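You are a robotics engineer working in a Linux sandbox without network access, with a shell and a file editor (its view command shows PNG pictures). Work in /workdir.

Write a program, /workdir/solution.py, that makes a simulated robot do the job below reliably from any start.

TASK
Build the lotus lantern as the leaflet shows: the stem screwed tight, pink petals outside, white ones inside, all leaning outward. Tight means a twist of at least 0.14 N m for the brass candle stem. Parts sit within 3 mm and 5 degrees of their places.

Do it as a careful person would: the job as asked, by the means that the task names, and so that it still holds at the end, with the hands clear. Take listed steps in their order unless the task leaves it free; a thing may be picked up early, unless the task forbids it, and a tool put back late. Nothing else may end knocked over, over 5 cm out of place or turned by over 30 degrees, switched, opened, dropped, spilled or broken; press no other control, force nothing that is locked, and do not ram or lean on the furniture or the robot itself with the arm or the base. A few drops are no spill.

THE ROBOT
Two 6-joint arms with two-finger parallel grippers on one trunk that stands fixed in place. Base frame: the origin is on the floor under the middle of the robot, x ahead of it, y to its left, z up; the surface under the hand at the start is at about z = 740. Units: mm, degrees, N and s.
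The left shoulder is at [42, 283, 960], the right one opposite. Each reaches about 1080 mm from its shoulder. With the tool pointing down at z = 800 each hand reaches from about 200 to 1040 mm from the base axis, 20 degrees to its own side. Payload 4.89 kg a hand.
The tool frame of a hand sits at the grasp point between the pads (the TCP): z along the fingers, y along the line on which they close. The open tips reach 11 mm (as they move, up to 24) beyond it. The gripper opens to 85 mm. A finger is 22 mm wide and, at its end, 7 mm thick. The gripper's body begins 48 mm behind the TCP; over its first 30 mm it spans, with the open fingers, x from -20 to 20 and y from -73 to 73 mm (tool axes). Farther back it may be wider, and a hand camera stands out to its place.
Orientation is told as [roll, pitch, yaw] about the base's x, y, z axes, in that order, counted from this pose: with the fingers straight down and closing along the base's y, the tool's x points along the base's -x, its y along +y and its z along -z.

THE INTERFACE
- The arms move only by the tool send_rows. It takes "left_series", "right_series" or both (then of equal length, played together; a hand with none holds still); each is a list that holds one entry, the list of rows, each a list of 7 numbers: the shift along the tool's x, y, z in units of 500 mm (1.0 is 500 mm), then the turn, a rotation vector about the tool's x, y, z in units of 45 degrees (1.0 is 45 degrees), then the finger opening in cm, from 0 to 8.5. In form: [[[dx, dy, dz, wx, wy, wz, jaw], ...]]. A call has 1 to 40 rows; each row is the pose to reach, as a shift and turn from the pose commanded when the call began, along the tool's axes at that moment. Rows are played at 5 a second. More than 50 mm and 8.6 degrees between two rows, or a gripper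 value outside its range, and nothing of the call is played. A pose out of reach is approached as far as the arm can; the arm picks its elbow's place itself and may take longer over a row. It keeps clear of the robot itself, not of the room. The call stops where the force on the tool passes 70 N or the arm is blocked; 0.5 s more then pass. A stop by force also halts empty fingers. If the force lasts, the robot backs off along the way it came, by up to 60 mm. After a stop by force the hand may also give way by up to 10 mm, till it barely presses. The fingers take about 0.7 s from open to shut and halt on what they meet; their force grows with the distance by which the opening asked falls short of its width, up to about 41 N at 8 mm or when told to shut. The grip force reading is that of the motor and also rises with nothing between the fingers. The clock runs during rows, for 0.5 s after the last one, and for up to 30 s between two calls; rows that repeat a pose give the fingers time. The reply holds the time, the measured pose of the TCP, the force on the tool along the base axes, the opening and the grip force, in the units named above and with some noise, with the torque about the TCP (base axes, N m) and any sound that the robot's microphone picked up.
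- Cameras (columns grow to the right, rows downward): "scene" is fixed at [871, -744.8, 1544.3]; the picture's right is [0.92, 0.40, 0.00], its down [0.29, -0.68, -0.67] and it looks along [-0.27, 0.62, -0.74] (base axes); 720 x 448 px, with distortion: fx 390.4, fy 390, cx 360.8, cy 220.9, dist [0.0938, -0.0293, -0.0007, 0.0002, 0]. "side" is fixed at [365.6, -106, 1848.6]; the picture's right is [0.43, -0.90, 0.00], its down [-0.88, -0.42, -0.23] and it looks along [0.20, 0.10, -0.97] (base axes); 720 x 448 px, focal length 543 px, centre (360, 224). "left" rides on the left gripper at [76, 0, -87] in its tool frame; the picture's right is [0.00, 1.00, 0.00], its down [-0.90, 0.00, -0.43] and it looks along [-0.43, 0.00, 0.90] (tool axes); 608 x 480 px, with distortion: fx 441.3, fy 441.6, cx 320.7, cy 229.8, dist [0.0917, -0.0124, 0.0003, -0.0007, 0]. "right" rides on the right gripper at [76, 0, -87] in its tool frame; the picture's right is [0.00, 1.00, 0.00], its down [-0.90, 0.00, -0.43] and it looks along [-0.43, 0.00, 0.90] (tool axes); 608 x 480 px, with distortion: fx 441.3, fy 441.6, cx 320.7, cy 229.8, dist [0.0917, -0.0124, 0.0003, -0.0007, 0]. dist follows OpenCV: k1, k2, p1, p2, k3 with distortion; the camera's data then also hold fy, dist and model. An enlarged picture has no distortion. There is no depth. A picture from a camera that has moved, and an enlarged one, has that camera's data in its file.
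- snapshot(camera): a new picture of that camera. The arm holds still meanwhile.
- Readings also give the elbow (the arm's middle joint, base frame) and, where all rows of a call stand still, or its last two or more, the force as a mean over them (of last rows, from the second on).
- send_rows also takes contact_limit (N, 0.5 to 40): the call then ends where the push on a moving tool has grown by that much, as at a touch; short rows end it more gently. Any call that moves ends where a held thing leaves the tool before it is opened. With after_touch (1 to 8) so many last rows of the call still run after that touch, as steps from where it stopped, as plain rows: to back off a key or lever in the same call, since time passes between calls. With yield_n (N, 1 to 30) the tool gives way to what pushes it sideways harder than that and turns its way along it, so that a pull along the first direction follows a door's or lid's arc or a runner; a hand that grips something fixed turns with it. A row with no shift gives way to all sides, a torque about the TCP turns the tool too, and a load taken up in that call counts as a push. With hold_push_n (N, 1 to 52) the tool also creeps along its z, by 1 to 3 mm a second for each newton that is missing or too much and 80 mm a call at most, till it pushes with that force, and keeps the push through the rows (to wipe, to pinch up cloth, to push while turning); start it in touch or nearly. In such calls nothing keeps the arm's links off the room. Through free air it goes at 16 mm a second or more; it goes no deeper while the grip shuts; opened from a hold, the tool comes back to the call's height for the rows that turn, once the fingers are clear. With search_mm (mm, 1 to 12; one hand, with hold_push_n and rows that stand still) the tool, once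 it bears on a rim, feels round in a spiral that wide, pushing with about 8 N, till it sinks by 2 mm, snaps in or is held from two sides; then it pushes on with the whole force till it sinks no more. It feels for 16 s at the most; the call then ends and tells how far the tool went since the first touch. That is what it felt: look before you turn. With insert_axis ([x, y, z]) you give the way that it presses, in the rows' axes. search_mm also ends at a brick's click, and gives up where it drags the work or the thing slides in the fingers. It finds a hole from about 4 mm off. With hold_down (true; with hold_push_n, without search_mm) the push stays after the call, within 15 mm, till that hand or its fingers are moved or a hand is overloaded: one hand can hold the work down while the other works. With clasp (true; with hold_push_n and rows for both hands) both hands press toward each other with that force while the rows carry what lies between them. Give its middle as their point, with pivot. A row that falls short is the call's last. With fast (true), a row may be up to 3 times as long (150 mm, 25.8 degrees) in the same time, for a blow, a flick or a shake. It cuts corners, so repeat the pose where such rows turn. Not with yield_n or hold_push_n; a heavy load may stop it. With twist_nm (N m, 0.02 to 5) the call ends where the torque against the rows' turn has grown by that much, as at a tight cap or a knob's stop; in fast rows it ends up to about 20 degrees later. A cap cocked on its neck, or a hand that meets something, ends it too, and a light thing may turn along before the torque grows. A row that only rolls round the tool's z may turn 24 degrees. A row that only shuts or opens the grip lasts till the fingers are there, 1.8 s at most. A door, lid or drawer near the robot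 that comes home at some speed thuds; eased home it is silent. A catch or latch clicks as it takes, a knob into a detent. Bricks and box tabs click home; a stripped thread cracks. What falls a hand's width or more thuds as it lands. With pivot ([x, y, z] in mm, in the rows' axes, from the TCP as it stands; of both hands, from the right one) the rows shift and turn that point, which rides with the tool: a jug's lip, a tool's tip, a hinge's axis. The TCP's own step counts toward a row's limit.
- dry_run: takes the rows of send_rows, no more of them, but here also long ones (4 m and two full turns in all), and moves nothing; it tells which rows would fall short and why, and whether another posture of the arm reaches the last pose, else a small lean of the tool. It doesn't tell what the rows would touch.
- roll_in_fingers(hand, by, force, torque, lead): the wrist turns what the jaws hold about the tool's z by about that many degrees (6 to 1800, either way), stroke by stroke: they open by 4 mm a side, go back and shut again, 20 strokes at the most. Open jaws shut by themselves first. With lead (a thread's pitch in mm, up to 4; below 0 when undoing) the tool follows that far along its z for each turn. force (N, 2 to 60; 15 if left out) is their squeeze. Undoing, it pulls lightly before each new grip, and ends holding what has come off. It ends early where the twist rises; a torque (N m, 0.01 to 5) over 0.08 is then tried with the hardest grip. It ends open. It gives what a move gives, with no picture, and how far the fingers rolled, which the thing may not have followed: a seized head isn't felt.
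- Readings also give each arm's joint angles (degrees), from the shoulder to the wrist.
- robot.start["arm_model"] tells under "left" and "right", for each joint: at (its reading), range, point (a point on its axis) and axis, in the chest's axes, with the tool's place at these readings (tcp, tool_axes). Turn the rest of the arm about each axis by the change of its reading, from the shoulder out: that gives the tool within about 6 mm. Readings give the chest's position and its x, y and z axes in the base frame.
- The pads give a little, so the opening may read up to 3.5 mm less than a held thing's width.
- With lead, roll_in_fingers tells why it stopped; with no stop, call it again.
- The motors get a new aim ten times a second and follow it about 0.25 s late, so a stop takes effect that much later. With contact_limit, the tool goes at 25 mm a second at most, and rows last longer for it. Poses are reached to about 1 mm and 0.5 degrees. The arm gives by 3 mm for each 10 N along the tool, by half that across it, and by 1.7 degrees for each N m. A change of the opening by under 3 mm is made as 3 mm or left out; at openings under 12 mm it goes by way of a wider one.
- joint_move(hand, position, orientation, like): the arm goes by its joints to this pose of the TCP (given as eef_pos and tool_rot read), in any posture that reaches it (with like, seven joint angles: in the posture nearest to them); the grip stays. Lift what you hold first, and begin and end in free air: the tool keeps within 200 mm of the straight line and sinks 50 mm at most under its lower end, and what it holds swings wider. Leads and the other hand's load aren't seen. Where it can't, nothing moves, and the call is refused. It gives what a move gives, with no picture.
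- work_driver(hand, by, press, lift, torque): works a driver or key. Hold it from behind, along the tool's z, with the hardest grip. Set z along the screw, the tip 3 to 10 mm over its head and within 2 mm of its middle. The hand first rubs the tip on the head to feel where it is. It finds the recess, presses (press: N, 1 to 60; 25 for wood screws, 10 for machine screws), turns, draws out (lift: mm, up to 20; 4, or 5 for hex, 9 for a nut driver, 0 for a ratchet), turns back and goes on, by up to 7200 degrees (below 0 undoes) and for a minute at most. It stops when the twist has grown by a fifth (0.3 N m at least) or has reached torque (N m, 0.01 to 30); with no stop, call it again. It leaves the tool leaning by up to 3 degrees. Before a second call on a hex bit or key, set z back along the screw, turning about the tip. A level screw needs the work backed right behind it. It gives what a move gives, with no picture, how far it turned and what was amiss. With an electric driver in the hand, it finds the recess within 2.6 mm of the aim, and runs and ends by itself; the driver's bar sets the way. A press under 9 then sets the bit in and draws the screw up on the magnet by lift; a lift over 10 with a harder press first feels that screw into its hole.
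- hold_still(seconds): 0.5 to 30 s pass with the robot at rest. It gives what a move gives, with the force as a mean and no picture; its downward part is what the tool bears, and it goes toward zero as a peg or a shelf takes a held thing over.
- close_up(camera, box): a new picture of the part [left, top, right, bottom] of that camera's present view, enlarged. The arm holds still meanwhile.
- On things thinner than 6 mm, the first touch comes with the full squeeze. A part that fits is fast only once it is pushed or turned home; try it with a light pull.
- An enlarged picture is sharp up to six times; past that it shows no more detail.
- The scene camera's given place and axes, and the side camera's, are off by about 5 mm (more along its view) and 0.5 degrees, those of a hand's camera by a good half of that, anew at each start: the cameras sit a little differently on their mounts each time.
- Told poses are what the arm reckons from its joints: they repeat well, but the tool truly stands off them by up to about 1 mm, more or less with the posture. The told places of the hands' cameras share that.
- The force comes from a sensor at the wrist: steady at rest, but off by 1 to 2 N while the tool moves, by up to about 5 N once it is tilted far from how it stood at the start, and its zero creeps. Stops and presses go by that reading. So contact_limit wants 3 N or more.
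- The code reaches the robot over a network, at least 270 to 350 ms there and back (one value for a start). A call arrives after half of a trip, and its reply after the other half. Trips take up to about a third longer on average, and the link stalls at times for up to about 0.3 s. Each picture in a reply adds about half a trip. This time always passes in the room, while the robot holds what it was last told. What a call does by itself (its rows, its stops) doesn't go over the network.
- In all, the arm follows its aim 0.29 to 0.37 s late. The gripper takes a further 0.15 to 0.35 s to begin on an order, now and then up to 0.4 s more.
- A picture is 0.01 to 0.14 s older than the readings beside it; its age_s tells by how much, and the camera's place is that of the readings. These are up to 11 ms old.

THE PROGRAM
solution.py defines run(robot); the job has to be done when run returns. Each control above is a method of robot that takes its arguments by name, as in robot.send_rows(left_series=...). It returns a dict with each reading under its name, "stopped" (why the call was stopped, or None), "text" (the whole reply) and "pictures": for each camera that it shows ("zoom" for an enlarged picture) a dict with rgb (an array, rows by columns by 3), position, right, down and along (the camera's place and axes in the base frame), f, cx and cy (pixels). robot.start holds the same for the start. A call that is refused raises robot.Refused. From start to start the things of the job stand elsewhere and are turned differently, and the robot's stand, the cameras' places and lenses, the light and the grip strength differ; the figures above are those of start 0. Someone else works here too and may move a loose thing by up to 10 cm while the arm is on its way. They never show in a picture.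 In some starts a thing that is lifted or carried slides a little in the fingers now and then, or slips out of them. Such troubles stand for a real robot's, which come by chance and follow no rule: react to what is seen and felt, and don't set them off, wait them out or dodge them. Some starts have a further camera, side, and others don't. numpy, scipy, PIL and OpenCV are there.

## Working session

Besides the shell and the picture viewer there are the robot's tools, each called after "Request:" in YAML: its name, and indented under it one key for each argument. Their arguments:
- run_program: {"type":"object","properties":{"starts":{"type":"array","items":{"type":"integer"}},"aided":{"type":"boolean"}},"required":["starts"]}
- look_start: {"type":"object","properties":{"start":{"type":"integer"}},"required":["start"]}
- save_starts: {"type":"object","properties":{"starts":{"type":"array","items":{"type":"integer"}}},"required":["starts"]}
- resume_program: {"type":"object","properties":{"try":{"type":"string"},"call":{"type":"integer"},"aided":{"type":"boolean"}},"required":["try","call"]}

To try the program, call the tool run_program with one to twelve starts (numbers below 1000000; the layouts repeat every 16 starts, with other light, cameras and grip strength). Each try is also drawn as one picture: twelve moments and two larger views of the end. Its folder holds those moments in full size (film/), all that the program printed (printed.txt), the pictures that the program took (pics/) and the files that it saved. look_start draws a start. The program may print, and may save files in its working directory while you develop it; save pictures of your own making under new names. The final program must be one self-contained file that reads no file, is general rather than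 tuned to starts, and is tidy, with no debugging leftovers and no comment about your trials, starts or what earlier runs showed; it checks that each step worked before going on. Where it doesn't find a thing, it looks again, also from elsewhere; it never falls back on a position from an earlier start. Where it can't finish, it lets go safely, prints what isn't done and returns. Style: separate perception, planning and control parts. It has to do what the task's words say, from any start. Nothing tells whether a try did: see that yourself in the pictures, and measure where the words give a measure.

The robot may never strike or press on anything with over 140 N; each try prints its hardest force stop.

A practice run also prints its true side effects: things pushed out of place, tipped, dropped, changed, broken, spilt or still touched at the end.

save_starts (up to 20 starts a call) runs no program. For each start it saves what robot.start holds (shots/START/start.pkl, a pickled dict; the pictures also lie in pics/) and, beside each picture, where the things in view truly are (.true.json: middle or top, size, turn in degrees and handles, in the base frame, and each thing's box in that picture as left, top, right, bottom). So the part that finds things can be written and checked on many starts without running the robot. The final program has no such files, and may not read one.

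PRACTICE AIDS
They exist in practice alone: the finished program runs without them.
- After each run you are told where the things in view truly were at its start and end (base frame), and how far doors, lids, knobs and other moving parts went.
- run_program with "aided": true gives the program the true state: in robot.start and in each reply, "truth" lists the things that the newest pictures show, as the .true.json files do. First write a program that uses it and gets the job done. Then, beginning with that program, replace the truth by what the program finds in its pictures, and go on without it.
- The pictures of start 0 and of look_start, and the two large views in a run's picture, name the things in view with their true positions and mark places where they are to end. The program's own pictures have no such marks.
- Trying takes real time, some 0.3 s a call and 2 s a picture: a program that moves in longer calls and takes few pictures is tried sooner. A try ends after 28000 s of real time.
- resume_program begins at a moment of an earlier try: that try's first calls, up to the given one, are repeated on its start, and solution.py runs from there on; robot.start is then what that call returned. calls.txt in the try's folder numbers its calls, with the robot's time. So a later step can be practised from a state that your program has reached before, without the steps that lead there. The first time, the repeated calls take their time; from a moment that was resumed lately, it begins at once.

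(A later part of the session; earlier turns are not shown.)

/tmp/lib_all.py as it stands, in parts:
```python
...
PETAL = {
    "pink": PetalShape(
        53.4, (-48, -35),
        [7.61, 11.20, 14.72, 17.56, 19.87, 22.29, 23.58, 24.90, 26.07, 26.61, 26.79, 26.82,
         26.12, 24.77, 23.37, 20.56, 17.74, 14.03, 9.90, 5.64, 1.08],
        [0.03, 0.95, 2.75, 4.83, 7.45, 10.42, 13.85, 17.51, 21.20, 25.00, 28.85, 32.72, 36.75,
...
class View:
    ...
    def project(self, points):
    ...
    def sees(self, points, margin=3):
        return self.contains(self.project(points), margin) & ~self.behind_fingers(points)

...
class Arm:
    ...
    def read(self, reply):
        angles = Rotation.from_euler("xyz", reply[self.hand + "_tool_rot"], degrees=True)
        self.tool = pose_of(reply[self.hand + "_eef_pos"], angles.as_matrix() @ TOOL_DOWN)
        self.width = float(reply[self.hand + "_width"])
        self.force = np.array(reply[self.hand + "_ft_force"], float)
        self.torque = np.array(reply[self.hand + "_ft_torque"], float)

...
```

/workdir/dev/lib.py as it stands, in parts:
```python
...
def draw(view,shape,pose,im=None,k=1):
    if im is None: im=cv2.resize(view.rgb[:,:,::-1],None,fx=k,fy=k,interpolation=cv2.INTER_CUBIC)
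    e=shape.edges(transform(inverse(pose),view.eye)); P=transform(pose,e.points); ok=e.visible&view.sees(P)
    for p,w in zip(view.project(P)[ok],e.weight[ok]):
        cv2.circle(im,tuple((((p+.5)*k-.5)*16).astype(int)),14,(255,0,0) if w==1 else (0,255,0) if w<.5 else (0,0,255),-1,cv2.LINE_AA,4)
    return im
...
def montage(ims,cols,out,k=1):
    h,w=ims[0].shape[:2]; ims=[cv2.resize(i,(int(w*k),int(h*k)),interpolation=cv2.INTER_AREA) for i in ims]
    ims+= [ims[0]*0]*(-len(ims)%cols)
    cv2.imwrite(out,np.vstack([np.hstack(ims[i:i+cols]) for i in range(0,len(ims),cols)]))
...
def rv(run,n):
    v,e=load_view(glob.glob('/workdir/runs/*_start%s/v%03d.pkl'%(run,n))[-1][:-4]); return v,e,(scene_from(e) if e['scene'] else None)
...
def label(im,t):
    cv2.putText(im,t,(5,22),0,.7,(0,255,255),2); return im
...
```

```bash
cd /workdir; cat runs/020_start78/log.txt | cut -c1-220; ls runs/020_start78 | head -80; cat dev/lib.py
```

```text
  44 SURVEY v12 base [597.2 -15.4] -29.9 leaflet True racks 2 s0.78 l0.93 t0.98 p0.60 p0.59 p0.59 p0.56 p0.55 p0.52 w0.66 w0.66 w0.62 w0.62 w0.60 w0.60
  44 JOB stem [412. -81. 775.] 0.78 right rim 0 in c-0 -> ('stem', 0)  None cpu 7
  53   loose v13 ('0.70', '[0.3 0.  0.2] [-0. -0. -0.]')
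  59   reach [-0.1  0.2 -0.1] tips 22.1
  62   grasp right 54.4 44.7
  66   rings v14 0.83 [-0.5 -0.3  0.9] [-0.  -0.1 -0. ]
  66   base v14 0.99 128 [-0.2  0.  -0. ]
  74   press [0.  0.3 3.5] -> [ 0. -0. -6.] True [ 0.3  0.2 -2.4]
 143   roll 1030.0 None [596.6 -15.1 808.2] 156.1
 162   !! the twist at the wrist rose to the torque asked for []
 162   roll 39.0 the twist at the wrist rose to the torque asked for [596.7 -15.  808. ] 15.2
 165   grasp right 54.4 44.6
 167   !! stopped in row 4 (right hand): the torque grew by the amount asked; the commanded pose is now the measured one []
 170   base v15 0.99 172 [-0.2 -0.4 -1.2]
 170   seated v15 ('stem', 0) 0.82 [-0.1 -0.  -0.2] [-0.1 -0.3  0. ]
 170 JOB liner [459.  69. 756.] 0.93 left rim 0 in c-0 -> ('liner', 0)  None cpu 8
 177   loose v16 ('0.79', '[ 0.4 -0.5 -0.1] [-0. -0. -0.]')
 184   reach [-0.6  0.6 -0.7] tips 9.6
 186   grasp left 46.7 25.1
 190   rings v17 0.76 [0.1 0.1 1.2] [0.1 1.4 0. ]
 190   base v17 0.98 135 [ 0.5 -0.5  0. ]
 199   press [-0.7 -0.1  3.6] -> [-0.2 -0.3 -6.7] True [0.3 0.3 1.8]
 203   base v18 0.99 174 [-0.3  0.2 -0. ]
 203   seated v18 ('liner', 0) 0.79 [ 0.9 -0.1 -3.5] [-0.6 -0.6  0. ]
 203 JOB tealight [544. 117. 760.] 0.98 left rim 0 in c-0 -> ('tealight', 0)  None cpu 9
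 205   loose v19 ('0.99', '[ 0.3 -0.7 -0.1] [0. 0. 0.]')
 211   reach [ 0.1 -0.1  0.4] tips 12.7
 213   grasp left 37.8 19.9
 217   !! stopped in row 5 (left hand): the held thing left the tool; the commanded pose is now the measured one []
Setback: the tealight left the left hand.
 239   base v29 0.80 743 [-0.1  0.7 -0.1]
 239 SURVEY v29 base [596.7 -15.9] -31.1 leaflet True racks 2 p0.61 p0.58 p0.58 p0.55 p0.52 p0.51 w0.66 w0.65 w0.62 w0.58 w0.58 w0.57
 264   seated v32 ('liner', 0) 0.64 [-0.3  0.2  0.7] [0.5 1.5 0. ]
 264   seated v32 ('tealight', 0) 0.48 [-0.3 -0.1 -7.8] [0.3 0.2 0. ]
 264   seated v32 ('pink', 0) 0.09 [-0.1 -1.  -1.2] [-2.9  0.9 -0.2]
 264   seated v32 ('pink', 1) 0.08 [-0.6 -0.2 -1.6] [-1.8  0.6 -0.6]
 264   seated v32 ('pink', 2) 0.10 [-0.2 -0.8  1. ] [-5.9  0.9  0.1]
 264   seated v32 ('pink', 3) 0.08 [ 0.4  0.1 -1.7] [-3.3 -0.6 -0.1]
 264   seated v32 ('pink', 4) 0.04 [-0.1  0.6  0.7] [-4.5  0.9  0.4]
 264   seated v32 ('pink', 5) 0.07 [-1.  -0.5  0.8] [-4.8  0.6  0.3]
 264   seated v32 ('white', 0) 0.06 [-0.2 -0.8 -0.8] [-4.5 -0.2 -1.9]
 264   seated v32 ('white', 1) 0.09 [-0.3 -1.5  1.4] [-4.7 -0.   0.1]
 264   seated v32 ('white', 2) 0.13 [-0.7 -0.4 -1.8] [-3.1  1.1  0.3]
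 264   seated v32 ('white', 3) 0.18 [ 0.7 -0.9  0.2] [-4.4 -0.9 -1.2]
 264   seated v32 ('white', 4) 0.12 [ 0.5 -1.4  1.7] [-5.1 -1.2 -1.1]
 264   seated v32 ('white', 5) 0.08 [-0.8 -0.5 -0.3] [-5.3  0.   0.1]
Setback: no tealight is to be had.
 285   base v42 0.75 386 [ 0.3  0.9 -0.2]
 285 SURVEY v42 base [596.7 -15.9] -31.1 leaflet True racks 2 p0.61 p0.54 p0.54 p0.51 p0.50 p0.47 w0.67 w0.65 w0.64 w0.64 w0.61 w0.59
 312   seated v45 ('liner', 0) 0.60 [-0.4  0.   0.5] [0.9 0.8 0. ]
 312   seated v45 ('tealight', 0) 0.47 [-0.3 -0.1 -8.1] [0.8 0.2 0. ]
 312   seated v45 ('pink', 0) 0.08 [ 0.1 -0.7  0. ] [-5.1  1.   0.9]
 312   seated v45 ('pink', 1) 0.10 [ 1.   1.3 -1.8] [-2.6 -1.   0.9]
 312   seated v45 ('pink', 2) 0.11 [0.8 0.4 0.6] [-4.6 -0.   0. ]
 312   seated v45 ('pink', 3) 0.07 [ 1.  -0.7 -1.2] [-3.8  0.   0.7]
 312   seated v45 ('pink', 4) 0.05 [0.9 0.6 0.8] [-3.5 -0.3 -0.3]
 312   seated v45 ('pink', 5) 0.07 [-2.4  0.5 -1.2] [-2.6  1.5 -0.4]
 312   seated v45 ('white', 0) 0.06 [-0.7 -2.2 -0. ] [-5.5  0.1 -0.3]
 312   seated v45 ('white', 1) 0.08 [ 0.7 -1.3  1.2] [-5.4 -1.7 -0.8]
 312   seated v45 ('white', 2) 0.11 [ 0.4 -1.8  1.2] [-4.5 -0.5 -0.6]
 312   seated v45 ('white', 3) 0.14 [-0.4 -1.3  0. ] [-4.3  0.1 -0.1]
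 312   seated v45 ('white', 4) 0.14 [-0.8 -0.3  2.9] [-4.6  1.  -1.2]
 312   seated v45 ('white', 5) 0.09 [-0.4  0.  -0.6] [-4.6 -1.  -0.2]
Setback: no tealight is to be had.
 335   base v55 0.72 667 [-0.1  0.6 -0.1]
 335 SURVEY v55 base [596.7 -15.9] -31.1 leaflet True racks 2 p0.64 p0.58 p0.57 p0.56 p0.54 p0.51 w0.67 w0.65 w0.64 w0.59 w0.59 w0.51
 361   seated v58 ('liner', 0) 0.64 [-0.3  0.   0.7] [1. 1. 0.]
 361   seated v58 ('tealight', 0) 0.44 [-0.5  0.1 -7.9] [ 0.1 -0.  -0. ]
 361   seated v58 ('pink', 0) 0.09 [-0.1 -0.6 -1.4] [-2.9  0.9  0.5]
 361   seated v58 ('pink', 1) 0.09 [-0.4 -0.  -1.4] [-2.1  0.8  0.8]
 361   seated v58 ('pink', 2) 0.11 [0.6 0.5 1.2] [-6.   0.9  0.6]
 361   seated v58 ('pink', 3) 0.06 [-0.6 -0.7 -1. ] [-4.5 -0.2 -1.7]
 361   seated v58 ('pink', 4) 0.04 [ 1.5  0.5 -0.3] [-3.4 -1.8  0.3]
 361   seated v58 ('pink', 5) 0.06 [-0.6 -0.9  0.9] [-5.8  0.   0.2]
 361   seated v58 ('white', 0) 0.06 [ 0.8 -1.3  0.9] [-4.6 -0.4 -1.5]
 361   seated v58 ('white', 1) 0.07 [-1.  -1.5  1. ] [-5.6  0.2 -0.1]
 361   seated v58 ('white', 2) 0.09 [-0.2 -0.4 -0.1] [-3.4  0.2  1.5]
 361   seated v58 ('white', 3) 0.13 [ 0.3 -1.  -0.3] [-4.2 -0.8  0.1]
 361   seated v58 ('white', 4) 0.10 [ 0.3 -1.4  1.2] [-5.1 -0.6 -1.1]
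 361   seated v58 ('white', 5) 0.06 [ 0.8 -0.6 -0.8] [-4.8 -0.9  0.8]
Setback: no tealight is to be had.
 380   base v68 0.74 376 [ 0.   0.8 -0.3]
 380 SURVEY v68 base [596.7 -15.9] -31.1 leaflet True racks 2 p0.58 p0.55 p0.54 p0.54 p0.48 p0.45 w0.68 w0.64 w0.63 w0.63 w0.62 w0.56
 406   seated v71 ('liner', 0) 0.64 [-0.   0.2  0.7] [0.2 1.6 0. ]
 406   seated v71 ('tealight', 0) 0.42 [-0.4  0.2 -8. ] [-0.  -0.1  0. ]
 406   seated v71 ('pink', 0) 0.07 [-0.4 -1.  -1.4] [-4.1 -0.2 -0.5]
 406   seated v71 ('pink', 1) 0.08 [ 0.5  0.5 -1.4] [-2.1  0.1  0.6]
 406   seated v71 ('pink', 2) 0.09 [ 0.   0.7 -0.5] [-4.5 -0.2 -0.8]
 406   seated v71 ('pink', 3) 0.06 [ 0.2  1.  -2.5] [-1.8  0.8 -0.1]
 406   seated v71 ('pink', 4) 0.05 [1.9 0.5 1. ] [-4.  -1.1  1.3]
 406   seated v71 ('pink', 5) 0.07 [-0.4 -0.2 -0.3] [-4.2 -0.4  0.1]
 406   seated v71 ('white', 0) 0.06 [ 0.2 -1.1  0. ] [-4.6 -0.6 -0.9]
 406   seated v71 ('white', 1) 0.07 [-0.6 -0.7  0.3] [-4.2  0.3  0.9]
 406   seated v71 ('white', 2) 0.12 [-0.1 -0.2 -2.1] [-2.8  0.7 -0.6]
 406   seated v71 ('white', 3) 0.13 [ 0.8 -0.8 -1.5] [-4.  -0.7 -0.5]
 406   seated v71 ('white', 4) 0.10 [ 0.1 -0.9  2.3] [-5.5 -0.5 -1. ]
 406   seated v71 ('white', 5) 0.07 [ 0.5 -0.6 -0.5] [-4.6 -1.   0.7]
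Setback: no tealight is to be had.
Not done: tealight, pink petal, white petal
calls.txt
film
film.png
log.txt
pics
printed.txt
solution.py
v001.pkl
v002.pkl
v003.pkl
v004.pkl
v005.pkl
v006.pkl
v007.pkl
v008.pkl
v009.pkl
v010.pkl
v011.pkl
v012.pkl
v013.pkl
v014.pkl
v015.pkl
v016.pkl
v017.pkl
v018.pkl
v019.pkl
v020.pkl
v021.pkl
v022.pkl
v023.pkl
v024.pkl
v025.pkl
v026.pkl
v027.pkl
v028.pkl
v029.pkl
v030.pkl
v031.pkl
v032.pkl
v033.pkl
v034.pkl
v035.pkl
v036.pkl
v037.pkl
v038.pkl
v039.pkl
v040.pkl
v041.pkl
v042.pkl
v043.pkl
v044.pkl
v045.pkl
v046.pkl
v047.pkl
v048.pkl
v049.pkl
v050.pkl
v051.pkl
v052.pkl
v053.pkl
v054.pkl
v055.pkl
v056.pkl
v057.pkl
v058.pkl
v059.pkl
v060.pkl
v061.pkl
v062.pkl
v063.pkl
v064.pkl
v065.pkl
v066.pkl
v067.pkl
v068.pkl
v069.pkl
v070.pkl
v071.pkl
import glob,os,pickle,json,sys
_src=''.join(open(f).read()+'\n' for f in sorted(glob.glob('/workdir/src/*.py')))
open('/tmp/lib_all.py','w').write(_src)
exec(compile(_src,'/tmp/lib_all.py','exec'))
np.set_printoptions(precision=2,suppress=True,linewidth=170)
def view_of(pic,hand,pos,opening=85,mount=CAMERA_MOUNT):
    Rc=Rotation.from_matrix(np.c_[pic['right'],pic['down'],pic['along']]).as_matrix()
    return View(pic,hand,pose_of(pos,Rc@CAMERA_MOUNT[:3,:3].T),opening,mount)
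def draw(view,shape,pose,im=None,k=1):
    if im is None: im=cv2.resize(view.rgb[:,:,::-1],None,fx=k,fy=k,interpolation=cv2.INTER_CUBIC)
    e=shape.edges(transform(inverse(pose),view.eye)); P=transform(pose,e.points); ok=e.visible&view.sees(P)
    for p,w in zip(view.project(P)[ok],e.weight[ok]):
        cv2.circle(im,tuple((((p+.5)*k-.5)*16).astype(int)),14,(255,0,0) if w==1 else (0,255,0) if w<.5 else (0,0,255),-1,cv2.LINE_AA,4)
    return im
def load_view(f):
    d,extra=pickle.load(open(f+'.pkl','rb')); v=View.__new__(View); v.__dict__.update(d); return v,extra
def truth_pose(colour,c,yaw,phi):
    ctr=np.array([0,69/2-1.75,75/2]) if colour=='pink' else np.array([0,25/2-1.75,93/2])
    R=turn_z(yaw)@turn_x(phi); return pose_of(np.array(c)-R@ctr,R)
def rpy(p): return Rotation.from_matrix(p[:3,:3]).as_euler('xyz',degrees=True)
def montage(ims,cols,out,k=1):
    h,w=ims[0].shape[:2]; ims=[cv2.resize(i,(int(w*k),int(h*k)),interpolation=cv2.INTER_AREA) for i in ims]
    ims+= [ims[0]*0]*(-len(ims)%cols)
    cv2.imwrite(out,np.vstack([np.hstack(ims[i:i+cols]) for i in range(0,len(ims),cols)]))
def survey(n):
    f=glob.glob('/workdir/runs/00[78]_start%d/survey.pkl'%(n+16))[0]
    return [view_of(p,h,e) for h,p,e,r in pickle.load(open(f,'rb'))]
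def truths(n):
    T={}
    for f in glob.glob('/workdir/shots/%d/pics/*.true.json'%(n%16)):
        for t in json.load(open(f))['things']: T[(t['name'],tuple(t['centre']))]=t
    return list(T.values())
def ctr_of(p):
    if p.kind in PETAL: return transform(p.pose,[0,69/2-1.75,75/2] if p.kind=='pink' else [0,25/2-1.75,93/2])
    return p.pose[:3,3]-[0,0,SHAPE[p.kind].height/2]
def compare(p,T):
    c=ctr_of(p); t=min([t for t in T if p.kind in t['name']],key=lambda t:np.linalg.norm(c-t['centre']))
    d=c-t['centre']
    if p.kind in PETAL: return np.linalg.norm(d[:2]),d[2],wrap(azimuth(p.pose[:3,0])-t['yaw']),angle_between(p.pose[:3,2],UP)-t['tilt']
    return np.linalg.norm(d[:2]),d[2],0,0
def unpack(d):
    v=View.__new__(View); v.__dict__.update(d); return v
def calibrated(n):
    f='/tmp/cal%d.pkl'%n
    vs,cal,base,truth=pickle.load(open(glob.glob('/workdir/runs/01[45]_start%d/survey.pkl'%(n+32))[0],'rb'))
    vs=[unpack(d) for d in vs]; cal=[unpack(d) for d in cal]
    if not os.path.exists(f): pickle.dump(calibrate(cal,base),open(f,'wb'))
    m,base=pickle.load(open(f,'rb'))[:2]; k=0
    for v in vs+cal: v.pose=v.tool@m[v.hand]
    return vs,cal,base,m,k
def scene_of(n):
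    f='/tmp/scene%d.pkl'%n
    if not os.path.exists(f):
        vs,cal,base,m,k=calibrated(n); sc=Scene(base,find_leaflet(vs,base),find_racks(vs))
        sc.loose=[find_round(k,vs,sc) for k in ROUND]
        for k in PETAL: sc.loose+=find_petals(k,vs,sc)
        pickle.dump((sc.base,sc.leaflet,[(RACKS.index(s),p) for s,p in sc.racks],[(p.kind,p.pose,p.support) for p in sc.loose]),open(f,'wb'))
    b,l,r,ps=pickle.load(open(f,'rb')); sc=Scene(b,l,[(RACKS[i],p) for i,p in r],[Part(*p) for p in ps]); sc.outline_ground(); return sc
def kin_of(n):
    st=pickle.load(open('/workdir/shots/%d/start.pkl'%n,'rb'))
    return {h:Kinematics(h,st['arm_model'][h],np.array(st['chest position'],float)) for h in HANDS}
def scene_from(e):
    d=e['scene']; return Scene(d['base'],d['leaflet'],[(RACKS[i],p) for i,p in d['racks']],[Part(*p) for p in d['loose']],list(d['filled']),d['ground'])
def rv(run,n):
    v,e=load_view(glob.glob('/workdir/runs/*_start%s/v%03d.pkl'%(run,n))[-1][:-4]); return v,e,(scene_from(e) if e['scene'] else None)
def held_of(e,hand=None):
    for h,a in e['arms'].items():
        if a[3] and hand in (None,h): return Part(a[3][0],a[0]@a[3][1])
def label(im,t):
    cv2.putText(im,t,(5,22),0,.7,(0,255,255),2); return im
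def plan_view(sc,text='',k=0.62,extra=()):
    im=np.full((int(760*k),int(1200*k),3),90,np.uint8)
    def px(P): P=np.atleast_2d(P); return np.c_[(560-P[:,1])*k,(1020-P[:,0])*k].astype(np.int32)
    cv2.polylines(im,[px(sc.ground[:,0])],True,(160,160,160),1)
    for s,p in sc.racks: cv2.fillConvexPoly(im,cv2.convexHull(px(transform(p,box_corners([*-s.half,0],[*s.half,0])))),(90,150,200))
    cv2.fillConvexPoly(im,px(transform(sc.base,circle(85))),(80,150,80))
    if sc.leaflet is not None: cv2.fillConvexPoly(im,cv2.convexHull(px(transform(sc.leaflet,box_corners([0,-210,0],[190,210,0])))),(200,200,200))
    for p in sc.built+sc.loose:
        c={'pink':(200,130,255),'white':(255,255,255),'stem':(0,200,230),'liner':(0,100,200),'tealight':(230,255,230)}[p.kind]
        cv2.fillConvexPoly(im,cv2.convexHull(px(p.cloud)),c)
        if p.kind in PETAL: cv2.circle(im,tuple(px(transform(p.pose,[0,0,6]))[0]),4,(0,200,255),-1)
    for P in extra: cv2.polylines(im,[cv2.convexHull(px(P))],True,(0,0,255),1)
    return label(im,text)
```

View /workdir/runs/020_start78/film.png

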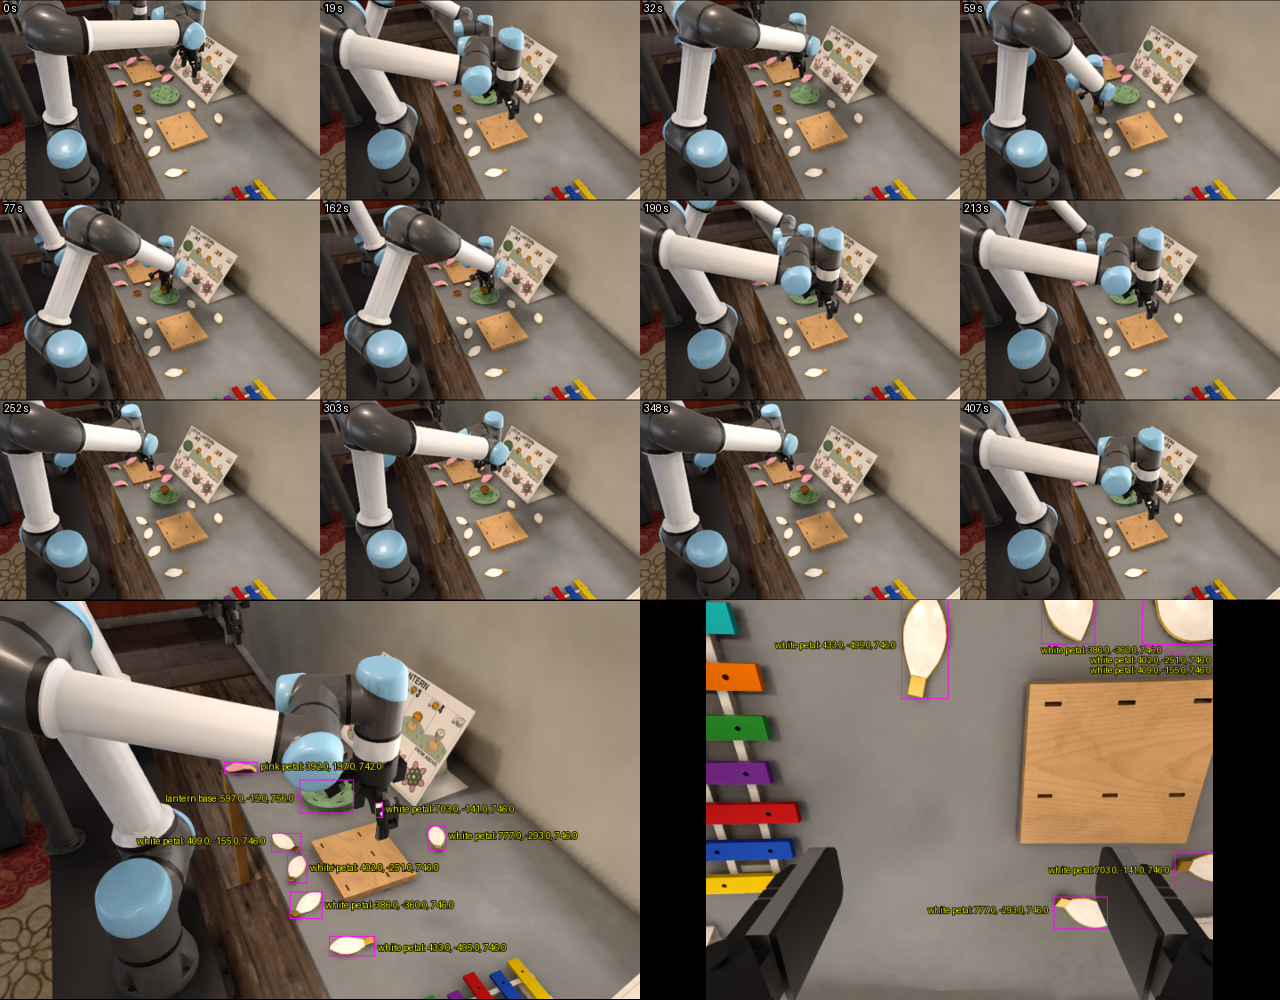

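```bash
cd /workdir; cat runs/020_start77/log.txt | grep -v "seated v.* 0\.[0-2]" | cut -c1-200; grep -n "left the tool" runs/*/calls.txt | cut -c1-250 | head -30
```

```text
  46 SURVEY v12 base [560.9  -9.7] 17.0 leaflet True racks 2 s0.91 l0.91 t0.99 p0.65 p0.65 p0.63 p0.62 p0.60 p0.56 w0.75 w0.68 w0.66 w0.64 w0.62 w0.58
  46 JOB stem [397.  -5. 776.] 0.91 right rim 0 in c-0 -> ('stem', 0)  None cpu 6
  54   loose v13 ('0.73', '[-0.4 -1.8  0.2] [ 0. -0.  0.]')
  60   touch [ -0.1  -0.2 -10.7] [ 0.3 -0.9  0.1]
Setback: the fingers met something on their way to the stem.
  86   base v23 0.93 852 [-0.1  0.1  0. ]
  86 SURVEY v23 base [560.9  -9.7] 17.0 leaflet True racks 2 s0.84 l0.92 t0.99 p0.64 p0.64 p0.64 p0.63 p0.62 p0.54 w0.80 w0.68 w0.65 w0.65 w0.63 w0.58
  86 JOB stem [416. -62. 775.] 0.84 right rim 0 in c-0 -> ('stem', 0)  None cpu 14
  96   loose v24 ('0.64', '[ 0.2 -0.6  0.2] [-0. -0. -0.]')
 103   reach [-0.5  0.4  0.3] tips 22.0
 105   grasp right 54.8 23.6
 109   rings v25 0.85 [-0.3  0.1  1.1] [ 0.   0.3 -0. ]
 109   base v25 0.99 128 [-0.3 -0.1 -0. ]
 118   press [-0.2  0.7  3.7] -> [-0.2 -0.2 -5.4] True [ 0.2 -0.7 -2.7]
 188   roll 1020.0 None [560.3 -10.  808. ] 146.5
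 208   !! the twist at the wrist rose to the torque asked for []
 208   roll 38.0 the twist at the wrist rose to the torque asked for [560.4  -9.8 807.9] 27.9
 212   grasp right 54.8 23.8
 213   !! stopped in row 4 (right hand): the torque grew by the amount asked; the commanded pose is now the measured one []
 217   base v26 0.99 167 [-0.5  0.2 -1.3]
 217 JOB liner [310. 128. 756.] 0.92 left rim 0 in c-1 -> ('liner', 0)  None cpu 15
 224   loose v27 ('0.83', '[0.9 0.2 0. ] [ 0. -0. -0.]')
 232   reach [-0.2 -0.1 -0.9] tips 9.5
 233   grasp left 46.9 9.2
 238   rings v28 0.80 [-0.   0.1  2.3] [ 0.   1.3 -0. ]
 238   base v28 0.98 130 [ 0.3  0.1 -0. ]
 248   press [-0.2 -0.5  3.4] -> [ 0.1 -0.1 -6.6] True [ 0.3 -0.2  1.1]
 251   base v29 0.98 168 [0.  0.1 0. ]
 251 JOB tealight [ 302. -142.  760.] 0.99 right rim 0 in c-1 -> ('tealight', 0)  None cpu 16
 258   loose v30 ('0.99', '[-0.1  0.3  0. ] [ 0. -0.  0.]')
 265   reach [ 0.3  0.  -0.4] tips 13.5
 266   grasp right 37.6 8.7
 268   !! stopped in row 5 (right hand): the held thing left the tool; the commanded pose is now the measured one []
Setback: the tealight left the right hand.
 291   base v40 0.88 462 [-0.4  0.   0.1]
 291 SURVEY v40 base [560.3  -9.6] 15.6 leaflet True racks 2 t0.99 p0.67 p0.63 p0.62 p0.61 p0.58 p0.55 w0.77 w0.67 w0.65 w0.63 w0.62 w0.59
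 291 JOB tealight [ 301. -141.  760.] 0.99 right rim -15 in c3 -> ('tealight', 0)  None cpu 24
 302   loose v41 ('0.99', '[ 0.  -0.1  0. ] [-0. -0.  0.]')
 308   reach [-0.3  0.4 -0.8] tips 13.8
 311   grasp right 37.6 8.7
 315   rings v42 0.98 [-0.4  0.2  0.5] [ 0.1 -0.3 -0. ]
 315   base v42 0.98 138 [-0.3 -0.3  0. ]
 325   press [0.3 0.4 3.8] -> [ 0.4  0.4 -9.9] True [ 0.2 -1.   0.9]
 329   base v43 0.99 172 [0.1 0.  0. ]
 329   seated v43 ('tealight', 0) 0.92 [-0.5  0.4  0.8] [-0.  -0.1  0. ]
 329 JOB white [413.  94. 743.] 0.63 left tab 109.0364460357378 out c-0 -> None  None cpu 25
 338   loose v44 ('0.73', '[ 0.   1.4 -1.6] [ 0.6  0.1 -0.8]')
 346   reach [-0.  -0.4  0.4] tips 3.6
 348   grasp left 16.1 23.6
 350   !! stopped in row 5 (left hand): the held thing left the tool; the commanded pose is now the measured one []
Setback: the white petal left the left hand.
 374   base v54 0.91 774 [-0.1  0.1  0. ]
 374 SURVEY v54 base [560.2  -9.9] 15.7 leaflet True racks 2 p0.66 p0.65 p0.64 p0.63 p0.62 p0.54 w0.80 w0.67 w0.66 w0.65 w0.64 w0.58
 374 JOB white [421.  74. 743.] 0.65 left tab 108.93162186482559 out c-0 -> None  None cpu 31
 384   loose v55 ('0.68', '[-0.1  1.1 -1.9] [ 0.3  0.2 -0.5]')
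 390   reach [-0.2  0.2  0.3] tips 3.3
 392   grasp left 16.1 23.9
 394   !! stopped in row 5 (left hand): the held thing left the tool; the commanded pose is now the measured one []
Setback: the white petal left the left hand.
 418   base v65 0.92 471 [-0.2  0.1  0. ]
 418 SURVEY v65 base [560.2  -9.9] 15.7 leaflet True racks 2 p0.68 p0.63 p0.62 p0.61 p0.59 p0.55 w0.79 w0.67 w0.65 w0.61 w0.60 w0.59
 418 JOB white [427.  72. 743.] 0.65 right tab 109.02053275472159 out c3 -> None  None cpu 37
 427   loose v66 ('0.71', '[ 0.3  1.1 -1.8] [ 0.7 -0.1 -0.1]')
 435   reach [ 0.4 -0.4 -0.6] tips 4.4
 437   grasp right 16.1 23.4
 449   touch [ -0.2  -0.  -13.5] [ 0.3 -1.1  0. ]
 454   laid [372.9  97.7 742.9]
 454 JOB pink [549. 186. 766.] 0.62 left waist -35 in c7 -> ('pink', 1)  None cpu 40
 465   loose v67 ('0.75', '[-1.   0.6  0.1] [-0.7  1.1  0.9]')
 473   reach [-0.  -0.   0.4] tips 0.4
 475   grasp left 53.7 23.9
 485   held v68 0.77 [-0.2 -0.6  0.5] [0.2 0.4 0.8]
 491   held v69 0.84 [ 0.1  0.1 -0. ] [0.1 0.2 0.2]
 491   base v69 0.99 16 [-0.  -0.3 -0. ]
 496   press [-0.2 -0.1  2.8] -> [  0.2   0.  -11.8] True [ 1.3  0.1 -0.2]
 502 JOB pink [293. 212. 754.] 0.63 left waist -20 in c-1 -> ('pink', 3)  None cpu 43
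 510   loose v71 ('0.79', '[-0.   1.1  0.7] [-0.1  0.1  0.6]')
 517   touch [-0.   0.  -3.3] [ 0.2 -0.1  1.2]
 518   reach [-0.1  0.   1. ] tips -0.1
 521   grasp left 53.7 23.5
 527   held v72 0.80 [-0.  -0.2 -0. ] [ 0.5 -0.6 -0.7]
 533   held v73 0.79 [ 0.   0.  -0.1] [0. 0. 0.]
 533   base v73 0.98 16 [-0.1 -0.3  0. ]
 540   press [-0.2 -0.   3.4] -> [ -0.3   0.  -11.8] True [-0.6  0.9  1.2]
 546 JOB pink [419. 271. 795.] 0.68 left waist -10 in c0 -> ('pink', 2)  None cpu 45
 554   loose v75 ('0.80', '[0.3 0.3 0.3] [-0.   0.8  0.7]')
 560   reach [ 0.2  0.2 -0.3] tips 25.3
 563   grasp left 53.7 23.9
 570   held v76 0.85 [ 0.  -0.1  1.5] [ 0.5 -1.4  2.6]
 575   held v77 0.85 [0.1 0.6 2.3] [1.2 0.2 2.7]
 575   base v77 0.97 16 [ 0.1  0.1 -0.1]
 585   press [0.3 0.5 3.9] -> [  0.2   0.3 -11.5] True [0.  0.2 1.3]
 591   seated v78 ('pink', 2) 0.76 [-0.2 -0.7  0.8] [-3.7  1.3  0.9]
 591 JOB pink [673. 343. 754.] 0.55 left waist -20 in c-1 -> ('pink', 0)  None cpu 47
 596   loose v79 ('0.76', '[-0.8  0.1  0.3] [0.2 1.1 0.7]')
 602   touch [ 0.1  0.1 -2.5] [-0.7  0.   0.7]
 603   reach [-0.2  0.   2.8] tips -1.2
 606   grasp left 53.2 23.6
 612   held v80 0.91 [-0.1  0.9 -1.4] [-0.4 -0.9 -0.4]
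 618   held v81 0.92 [ 0.  -0.1  0. ] [-0.2  0.1  0. ]
 618   base v81 0.98 16 [-0.5 -0.4 -0. ]
 626   press [ 0.9 -0.7  3.7] -> [ 0.2  0.1 -2.5] True [ 0.4  1.  -0.8]
 636   press [ 0.2 -0.2  4. ] -> [ 0.2 -0.3 -2.2] True [ 0.  -0.1 -0.6]
 646   press [-0.7 -0.3  3.6] -> [ -0.4  -0.1 -11.4] True [ 0.8 -0.4  0.4]
 652   seated v82 ('pink', 0) 0.84 [-0.2 -0.8  0.7] [-4.3 -0.  -0.1]
 652 JOB pink [565. 324. 766.] 0.59 left waist -35 in c6 -> ('pink', 5)  None cpu 48
 658   loose v83 ('0.76', '[-0.9  0.7  0.2] [-0.3 -0.1 -0.9]')
 666   reach [ 0.3 -0.  -0.1] tips 0.6
 668   grasp left 53.7 24.2
 679   held v84 0.83 [ 0.1 -0.   1.2] [ 1.4 -2.   1.4]
 684   held v85 0.85 [-0.   0.1 -0.1] [ 0.2 -0.1 -0.1]
 684   base v85 0.99 16 [-0.5  0.2  0. ]
 691   press [ 0.  -0.4  3.7] -> [ -0.3  -0.  -11.6] True [-0.5  0.2  0. ]
 696   seated v86 ('pink', 5) 0.91 [-0.6 -0.7  0.6] [-3.9  0.4 -0.1]
 696 JOB pink [309. 308. 754.] 0.61 left waist -10 in c3 -> ('pink', 4)  None cpu 49
 702   loose v87 ('0.84', '[-0.3  0.5  0.2] [0.2 0.1 0.7]')
 710   touch [ 0.6  0.  -2.7] [ 0.8 -0.7  0.7]
 711   reach [0.3 0.3 1.9] tips -0.6
 714   grasp left 53.2 23.0
 720   held v88 0.87 [0.2 0.9 0.4] [ 0.3 -0.8  1.8]
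 725   held v89 0.87 [ 0.  -0.1 -0. ] [-0.  -0.1  0.2]
 725   base v89 0.98 18 [-0.3  0.2  0. ]
 731   press [ 0.2 -0.1  2.7] -> [  0.2   0.4 -12.1] True [-0.7  0.2  0.4]
 736 JOB white [ 506. -290.  800.] 0.79 right waist -12 in c6 -> ('white', 4)  None cpu 52
 746   loose v91 ('0.85', '[-0.5  0.1  0.1] [-0.1  0.  -0. ]')
 753   reach [0.4 0.3 0.1] tips 29.3
 755   grasp right 41.6 23.7
 757   !! stopped in row 5 (right hand): the held thing left the tool; the commanded pose is now the measured one []
Setback: the white petal left the right hand.
 780   seated v101 ('pink', 2) 0.63 [0.  0.3 0.7] [-2.6 -0.6 -1. ]
 780   seated v101 ('pink', 0) 0.59 [ 0.6 -1.1 -0.2] [-3.4 -1.5 -0.7]
 780   base v101 0.92 346 [-0.5  0.2  0. ]
 780 SURVEY v101 base [560.6  -9.8] 15.6 leaflet True racks 2 w0.67 w0.65 w0.64 w0.61 w0.61 w0.41
 780 JOB white [373.  98. 743.] 0.64 left tab 108.9737244439983 out c-1 -> ('white', 1)  (15, True, array([340., 118., 815.])) cpu 59
 790   loose v102 ('0.71', '[-0.3  1.6 -1. ] [0.5 0.  1. ]')
 797   reach [-0.5  0.2 -0.5] tips 4.5
 799   grasp left 16.1 23.6
 801   !! stopped in row 5 (left hand): the held thing left the tool; the commanded pose is now the measured one []
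Setback: the white petal left the left hand.
 824   seated v112 ('pink', 3) 0.65 [-0.3 -0.3 -0.3] [-3.3  1.2  1.7]
 824   seated v112 ('pink', 0) 0.57 [ 1.1 -1.5 -0.8] [-3.7 -2.5 -1.4]
 824   seated v112 ('pink', 5) 0.59 [-1.2 -2.   0.6] [-4.3  0.7 -1. ]
 824   base v112 0.93 225 [-0.6  0.2  0.1]
 824 SURVEY v112 base [560.6  -9.8] 15.6 leaflet True racks 2 w0.67 w0.64 w0.64 w0.62 w0.61 w0.42
 824 JOB white [326.   3. 743.] 0.67 right tab 109.0503660715508 out c-0 -> ('white', 0)  (15, True, array([340.,  51., 815.])) cpu 67
 835   loose v113 ('0.77', '[ 0.   1.2 -1.5] [ 0.6  0.7 -0.7]')
 843   reach [-0.3 -0.  -0.1] tips 3.9
 845   grasp right 16.1 23.9
 854   held v114 0.81 [-0.7 -1.3  1. ] [-0.6  0.  -0. ]
 861   grasp left 41.6 23.4
 875   held v115 0.94 [-0.2 -0.5  0.2] [-0.1 -0.6  0.4]
 880   held v116 0.93 [ 0.   0.  -0.1] [-0.   0.1  0.1]
 880   base v116 0.96 36 [-0.2  0.2 -0.1]
 890   press [-0.4 -0.2  3.5] -> [ -0.5  -0.  -11.5] True [-0.6  0.9  1.3]
 896   seated v117 ('white', 0) 0.87 [-0.7 -0.3  0.5] [-3.1  0.   0. ]
 896 JOB white [343. 122. 743.] 0.64 left tab 108.99146984399682 out c-0 -> ('white', 1)  (25, True, array([340., 118., 815.])) cpu 69
 901   loose v118 ('0.72', '[-0.   1.6 -1.1] [0.7 0.1 0.7]')
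 909   reach [-0.1  0.  -0.1] tips 4.2
 910   grasp left 16.1 23.9
 920   held v119 0.89 [-0.7 -1.4  0.7] [-0.2 -0.2 -0.5]
 927   grasp right 41.6 23.8
 939   held v120 0.86 [-0.3 -0.2  0. ] [-0.2  0.1 -0.2]
 945   held v121 0.88 [ 0.  0. -0.] [ 0.  -0.1  0.2]
 945   base v121 0.81 22 [-0.7 -0.4  0.1]
 954   press [-0.3 -0.1  2.5] -> [  0.1   0.1 -12. ] True [ 0.5 -1.4  0.1]
 960 JOB white [ 318. -203.  743.] 0.61 right tab 96.8888696433628 out c3 -> ('white', 3)  (15, True, array([ 340., -151.,  815.])) cpu 71
 966   loose v123 ('0.80', '[-0.3  1.1 -1.3] [ 0.9 -0.6 -1. ]')
 972   reach [-0.3 -0.   0. ] tips 1.7
 974   grasp right 16.1 23.7
 983   held v124 0.84 [-0.7 -1.1  1.4] [-0.6  0.6  0.1]
 992   grasp left 41.6 23.7
1004   held v125 0.90 [-0.2  0.5 -0.5] [-0.1 -0.1  0.3]
1009   held v126 0.89 [ 0. -0. -0.] [0.  0.  0.1]
1009   base v126 0.97 35 [-0.3  0.  -0. ]
1017   press [-0.3 -0.5  4.3] -> [ -0.4  -0.6 -11.3] True [0.9 0.1 1.1]
1023 JOB white [ 462. -474.  743.] 0.62 right tab 108.84902985555846 out c-2 -> ('white', 4)  (25, True, array([ 480., -353.,  815.])) cpu 72
1033   loose v128 ('0.76', '[-0.   1.1 -1. ] [ 0.7  0.1 -0.1]')
1040   reach [ 0.6 -0.3 -0. ] tips 3.7
1041   grasp right 16.1 23.9
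1050   held v129 0.89 [-0.1 -1.4  0.6] [-0.4  0.3  0.4]
1058   grasp left 41.6 23.8
1069   held v130 0.92 [-0.2  0.4  0.7] [ 0.1  0.  -0.2]
1075   held v131 0.92 [ 0.  -0.1  0. ] [-0.1 -0.   0. ]
1075   base v131 0.94 25 [-0.5  0.2  0.2]
1084   press [ 0.4 -0.8  4.4] -> [  0.1  -0.3 -11.9] True [0.3 0.  1.2]
1090 JOB white [ 577. -296.  753.] 0.42 right tab 90.29848004733203 out c8 -> ('white', 5)  (25, True, array([ 550., -286.,  815.])) cpu 74
1100   loose v133 None
Setback: the white petal isn't where it was.
1128   seated v143 ('pink', 1) 0.62 [-0.2 -0.7  0.7] [-3.3 -1.  -1.1]
1128   seated v143 ('pink', 3) 0.65 [ 1.2 -0.3  0. ] [-3.2 -0.   0.6]
1128   seated v143 ('pink', 0) 0.50 [ 0.  -0.8 -0.4] [-2.9 -2.1 -1.6]
1128   seated v143 ('white', 0) 0.69 [-0.8 -0.5  0. ] [-3.4 -0.2 -0.7]
1128   base v143 0.82 135 [-0.5  0.6 -0.1]
1128 SURVEY v143 base [560.6 -10.3] 15.8 leaflet True racks 2 w0.66 w0.42
1128 JOB white [ 343. -300.  751.] 0.66 left tab 92.45914248005523 in c13 -> ('white', 2)  (15, True, array([ 410., -218.,  815.])) cpu 82
1143   loose v144 ('0.63', '[-0.1  4.7  0.1] [-0.4  0.9  1.4]')
1150   touch [-0.7  0.5 -3.3] [0.  0.5 0.8]
1150   reach [-0.7  0.5  1.5] tips -0.9
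1152   grasp left 16.1 23.7
1167   held v145 0.88 [-0.  -4.6 -0.2] [1.  0.3 0.1]
1177   grasp right 41.6 23.5
1190   held v146 0.91 [-0.3  0.8  1.7] [-2.   1.1 -0.3]
1196   held v147 0.94 [-0. -0.  0.] [ 0.   0.1 -0.1]
1196   base v147 0.99 16 [ 0.   0.4 -0. ]
1205   press [1.1 0.  3.9] -> [  0.1  -0.2 -11.8] True [ 0.5 -1.4 -0.3]
1211   seated v148 ('white', 2) 0.87 [ 0.  -0.1 -0.1] [-3.1 -0.1 -0.2]
1211 JOB white [ 576. -296.  753.] 0.42 right tab 90.42146095328494 in c10 -> ('white', 5)  (15, True, array([ 550., -286.,  815.])) cpu 85
1220   loose v149 ('0.48', '[-0.2  4.  -0.9] [-0.4 12.  12.1]')
1228   touch [-0.2  0.6 -3.7] [ 0.2 -1.1  0.2]
1228   reach [-0.2  0.6  1.2] tips -0.6
Setback: the fingers shut to 0 mm on the white petal.
1254   seated v159 ('pink', 3) 0.69 [-0.2  0.5 -0.9] [-2.6  1.3  0.9]
1254   seated v159 ('pink', 2) 0.67 [0.8 0.6 0.4] [-2.6 -0.2 -0.1]
1254   seated v159 ('pink', 0) 0.57 [ 0.9 -0.8 -1.1] [-3.2 -2.6 -1.5]
1254   seated v159 ('pink', 5) 0.56 [-2.3 -1.1  0.6] [-3.7  1.7 -0.9]
1254   seated v159 ('pink', 4) 0.67 [ 0.  -1.2 -0.5] [-2.8 -0.  -0.2]
1254   seated v159 ('white', 0) 0.44 [-0.4 -0.5 -0.1] [-3.5 -0.1 -0.1]
1254   seated v159 ('white', 1) 0.41 [-0.1 -0.5  1. ] [-4.1 -0.3 -0.9]
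1254   seated v159 ('white', 2) 0.58 [ 0.4 -0.1 -0.1] [-3.4  0.5  1.3]
1254   base v159 0.76 36 [0.2 0.1 0. ]
1254 SURVEY v159 base [560.2 -10.2] 15.7 leaflet True racks 2 w0.43
1254 JOB white [ 577. -292.  752.] 0.43 right tab 90.68385802061528 out c27 -> ('white', 5)  (25, True, array([ 550., -286.,  815.])) cpu 94
1267   loose v160 None
Setback: the white petal isn't where it was.
1295   seated v170 ('pink', 1) 0.63 [ 0.5 -0.2  0. ] [-2.8 -0.3 -0.1]
1295   seated v170 ('pink', 2) 0.65 [ 0.8  0.7 -0.3] [-2.2 -0.3 -0.3]
1295   seated v170 ('white', 0) 0.70 [-0.5 -0.2  0.3] [-3.3 -0.3 -1. ]
1295   seated v170 ('white', 1) 0.61 [ 1.1 -0.6  0. ] [-3.7 -0.8 -0.1]
1295   seated v170 ('white', 3) 0.66 [-0.4 -0.5  0.5] [-3.   1.1  1.3]
1295   base v170 0.88 75 [-0.2  0.3 -0. ]
1295 SURVEY v170 base [560.2 -10.2] 15.7 leaflet True racks 2 w0.41
1295 JOB white [ 576. -292.  753.] 0.41 left tip 90.11744023818144 out c21 -> None NUDGE[20.  0.] None cpu 105
1313   loose v171 None
Setback: the white petal isn't where it was.
1342   seated v181 ('pink', 1) 0.65 [ 0.9 -0.1 -0.1] [-2.9 -0.9 -0.5]
1342   seated v181 ('pink', 3) 0.68 [ 0.4 -0.6 -0.6] [-3.3  1.1  1.5]
1342   seated v181 ('pink', 0) 0.56 [ 0.8 -0.  -0.6] [-2.8 -3.3 -1.9]
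1342   seated v181 ('white', 0) 0.50 [-0.9 -0.5  0. ] [-3.8  0.3 -0.3]
1342   seated v181 ('white', 1) 0.40 [ 0.5 -1.1  0.3] [-4.4 -0.5 -0.9]
1342   seated v181 ('white', 3) 0.68 [-0.5 -0.6 -0.3] [-2.9  0.8  0.3]
1342   seated v181 ('white', 2) 0.59 [ 0.5 -0.2 -0.5] [-3.2  0.6  1.3]
1342   base v181 0.86 41 [-0.3  0.3  0.1]
1342 SURVEY v181 base [560.2 -10.2] 15.7 leaflet True racks 2 w0.41
1342 JOB white [ 576. -292.  752.] 0.41 right tip 78.98820700364665 in c23 -> None NUDGE[20.  0.] None cpu 114
1352   loose v182 ('0.45', '[0.9 2.2 1. ] [-0.7 -4.6 -1.2]')
1359   touch [-0.2 -0.2 -5.3] [ 0.1 -1.3  0.1]
1359   reach [-0.2 -0.2 -0.5] tips 1.1
1386   seated v192 ('pink', 3) 0.67 [ 0.8 -0.4 -0.2] [-3.  -0.   0.6]
1386   seated v192 ('pink', 2) 0.66 [ 1.   0.5 -0.1] [-2.3 -0.5 -0.2]
1386   seated v192 ('pink', 0) 0.53 [ 0.5 -0.3 -0.6] [-3.  -1.7 -0.8]
1386   seated v192 ('white', 1) 0.62 [ 1.2 -0.4 -0.3] [-3.5 -0.8 -0.3]
1386   seated v192 ('white', 3) 0.68 [ 0.  -0.8  0.7] [-3.2  0.7  1.3]
1386   base v192 0.81 73 [-0.1  0.1  0.1]
1386 SURVEY v192 base [560.2 -10.2] 15.7 leaflet True racks 2 w0.42
1386 JOB white [ 577. -279.  752.] 0.42 right tab 91.34788614643955 out c6 -> ('white', 5)  (25, True, array([ 550., -286.,  815.])) cpu 124
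1400   loose v193 None
Setback: the white petal isn't where it was.
1426   seated v203 ('pink', 1) 0.67 [ 0.9 -0.6 -0.6] [-2.8 -0.9 -0.3]
1426   seated v203 ('pink', 3) 0.67 [-0.4  0.3 -1. ] [-2.7  1.6  1.5]
1426   seated v203 ('pink', 0) 0.57 [ 0.7 -0.9 -0.7] [-3.5 -2.6 -2.1]
1426   seated v203 ('pink', 5) 0.55 [-1.2 -1.6 -0.1] [-3.9  0.9 -0.3]
1426   seated v203 ('pink', 4) 0.72 [ 0.4 -0.6 -1. ] [-2.3 -0.4 -0.8]
1426   seated v203 ('white', 3) 0.67 [-0.  -0.7  0.4] [-3.1  0.7  0.7]
1426   base v203 0.91 44 [-0.3  0.3  0. ]
1426 SURVEY v203 base [560.2 -10.2] 15.7 leaflet True racks 2 w0.42
1426 JOB white [ 577. -279.  751.] 0.42 left tab 92.01755505469575 out c11 -> ('white', 5)  (25, True, array([ 550., -286.,  815.])) cpu 131
1437   loose v204 None
Setback: the white petal isn't where it was.
Not done: white petal
```

```bash
cd /workdir; cat > /tmp/a.py <<'E'
exec(open('/workdir/dev/lib.py').read())
ims=[]
for n in (133,149,160,171,182,193,204):
    v,e,sc=rv(77,n); im=v.rgb[:,:,::-1].copy()
    p=[p for p in sc.loose if p.support<0.5][0]
    ims.append(label(draw(v,PETAL['white'],p.pose,im),'77 v%d'%n))
for n in range(20,30):
    v,e,sc=rv(78,n); P=np.array([530,101,759.])
    if v.sees(P[None])[0]:
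        c=v.project(P)[0].astype(int); x0=np.clip(c[0]-76,0,608-152); y0=np.clip(c[1]-60,0,480-120)
        ims.append(label(cv2.resize(v.rgb[y0:y0+120,x0:x0+152,::-1],(608,480),interpolation=cv2.INTER_CUBIC),'78 v%d'%n))
montage(ims,4,'/tmp/m.png',0.66)
E
OMP_NUM_THREADS=1 python3 /tmp/a.py
```

```text
(no output)
```

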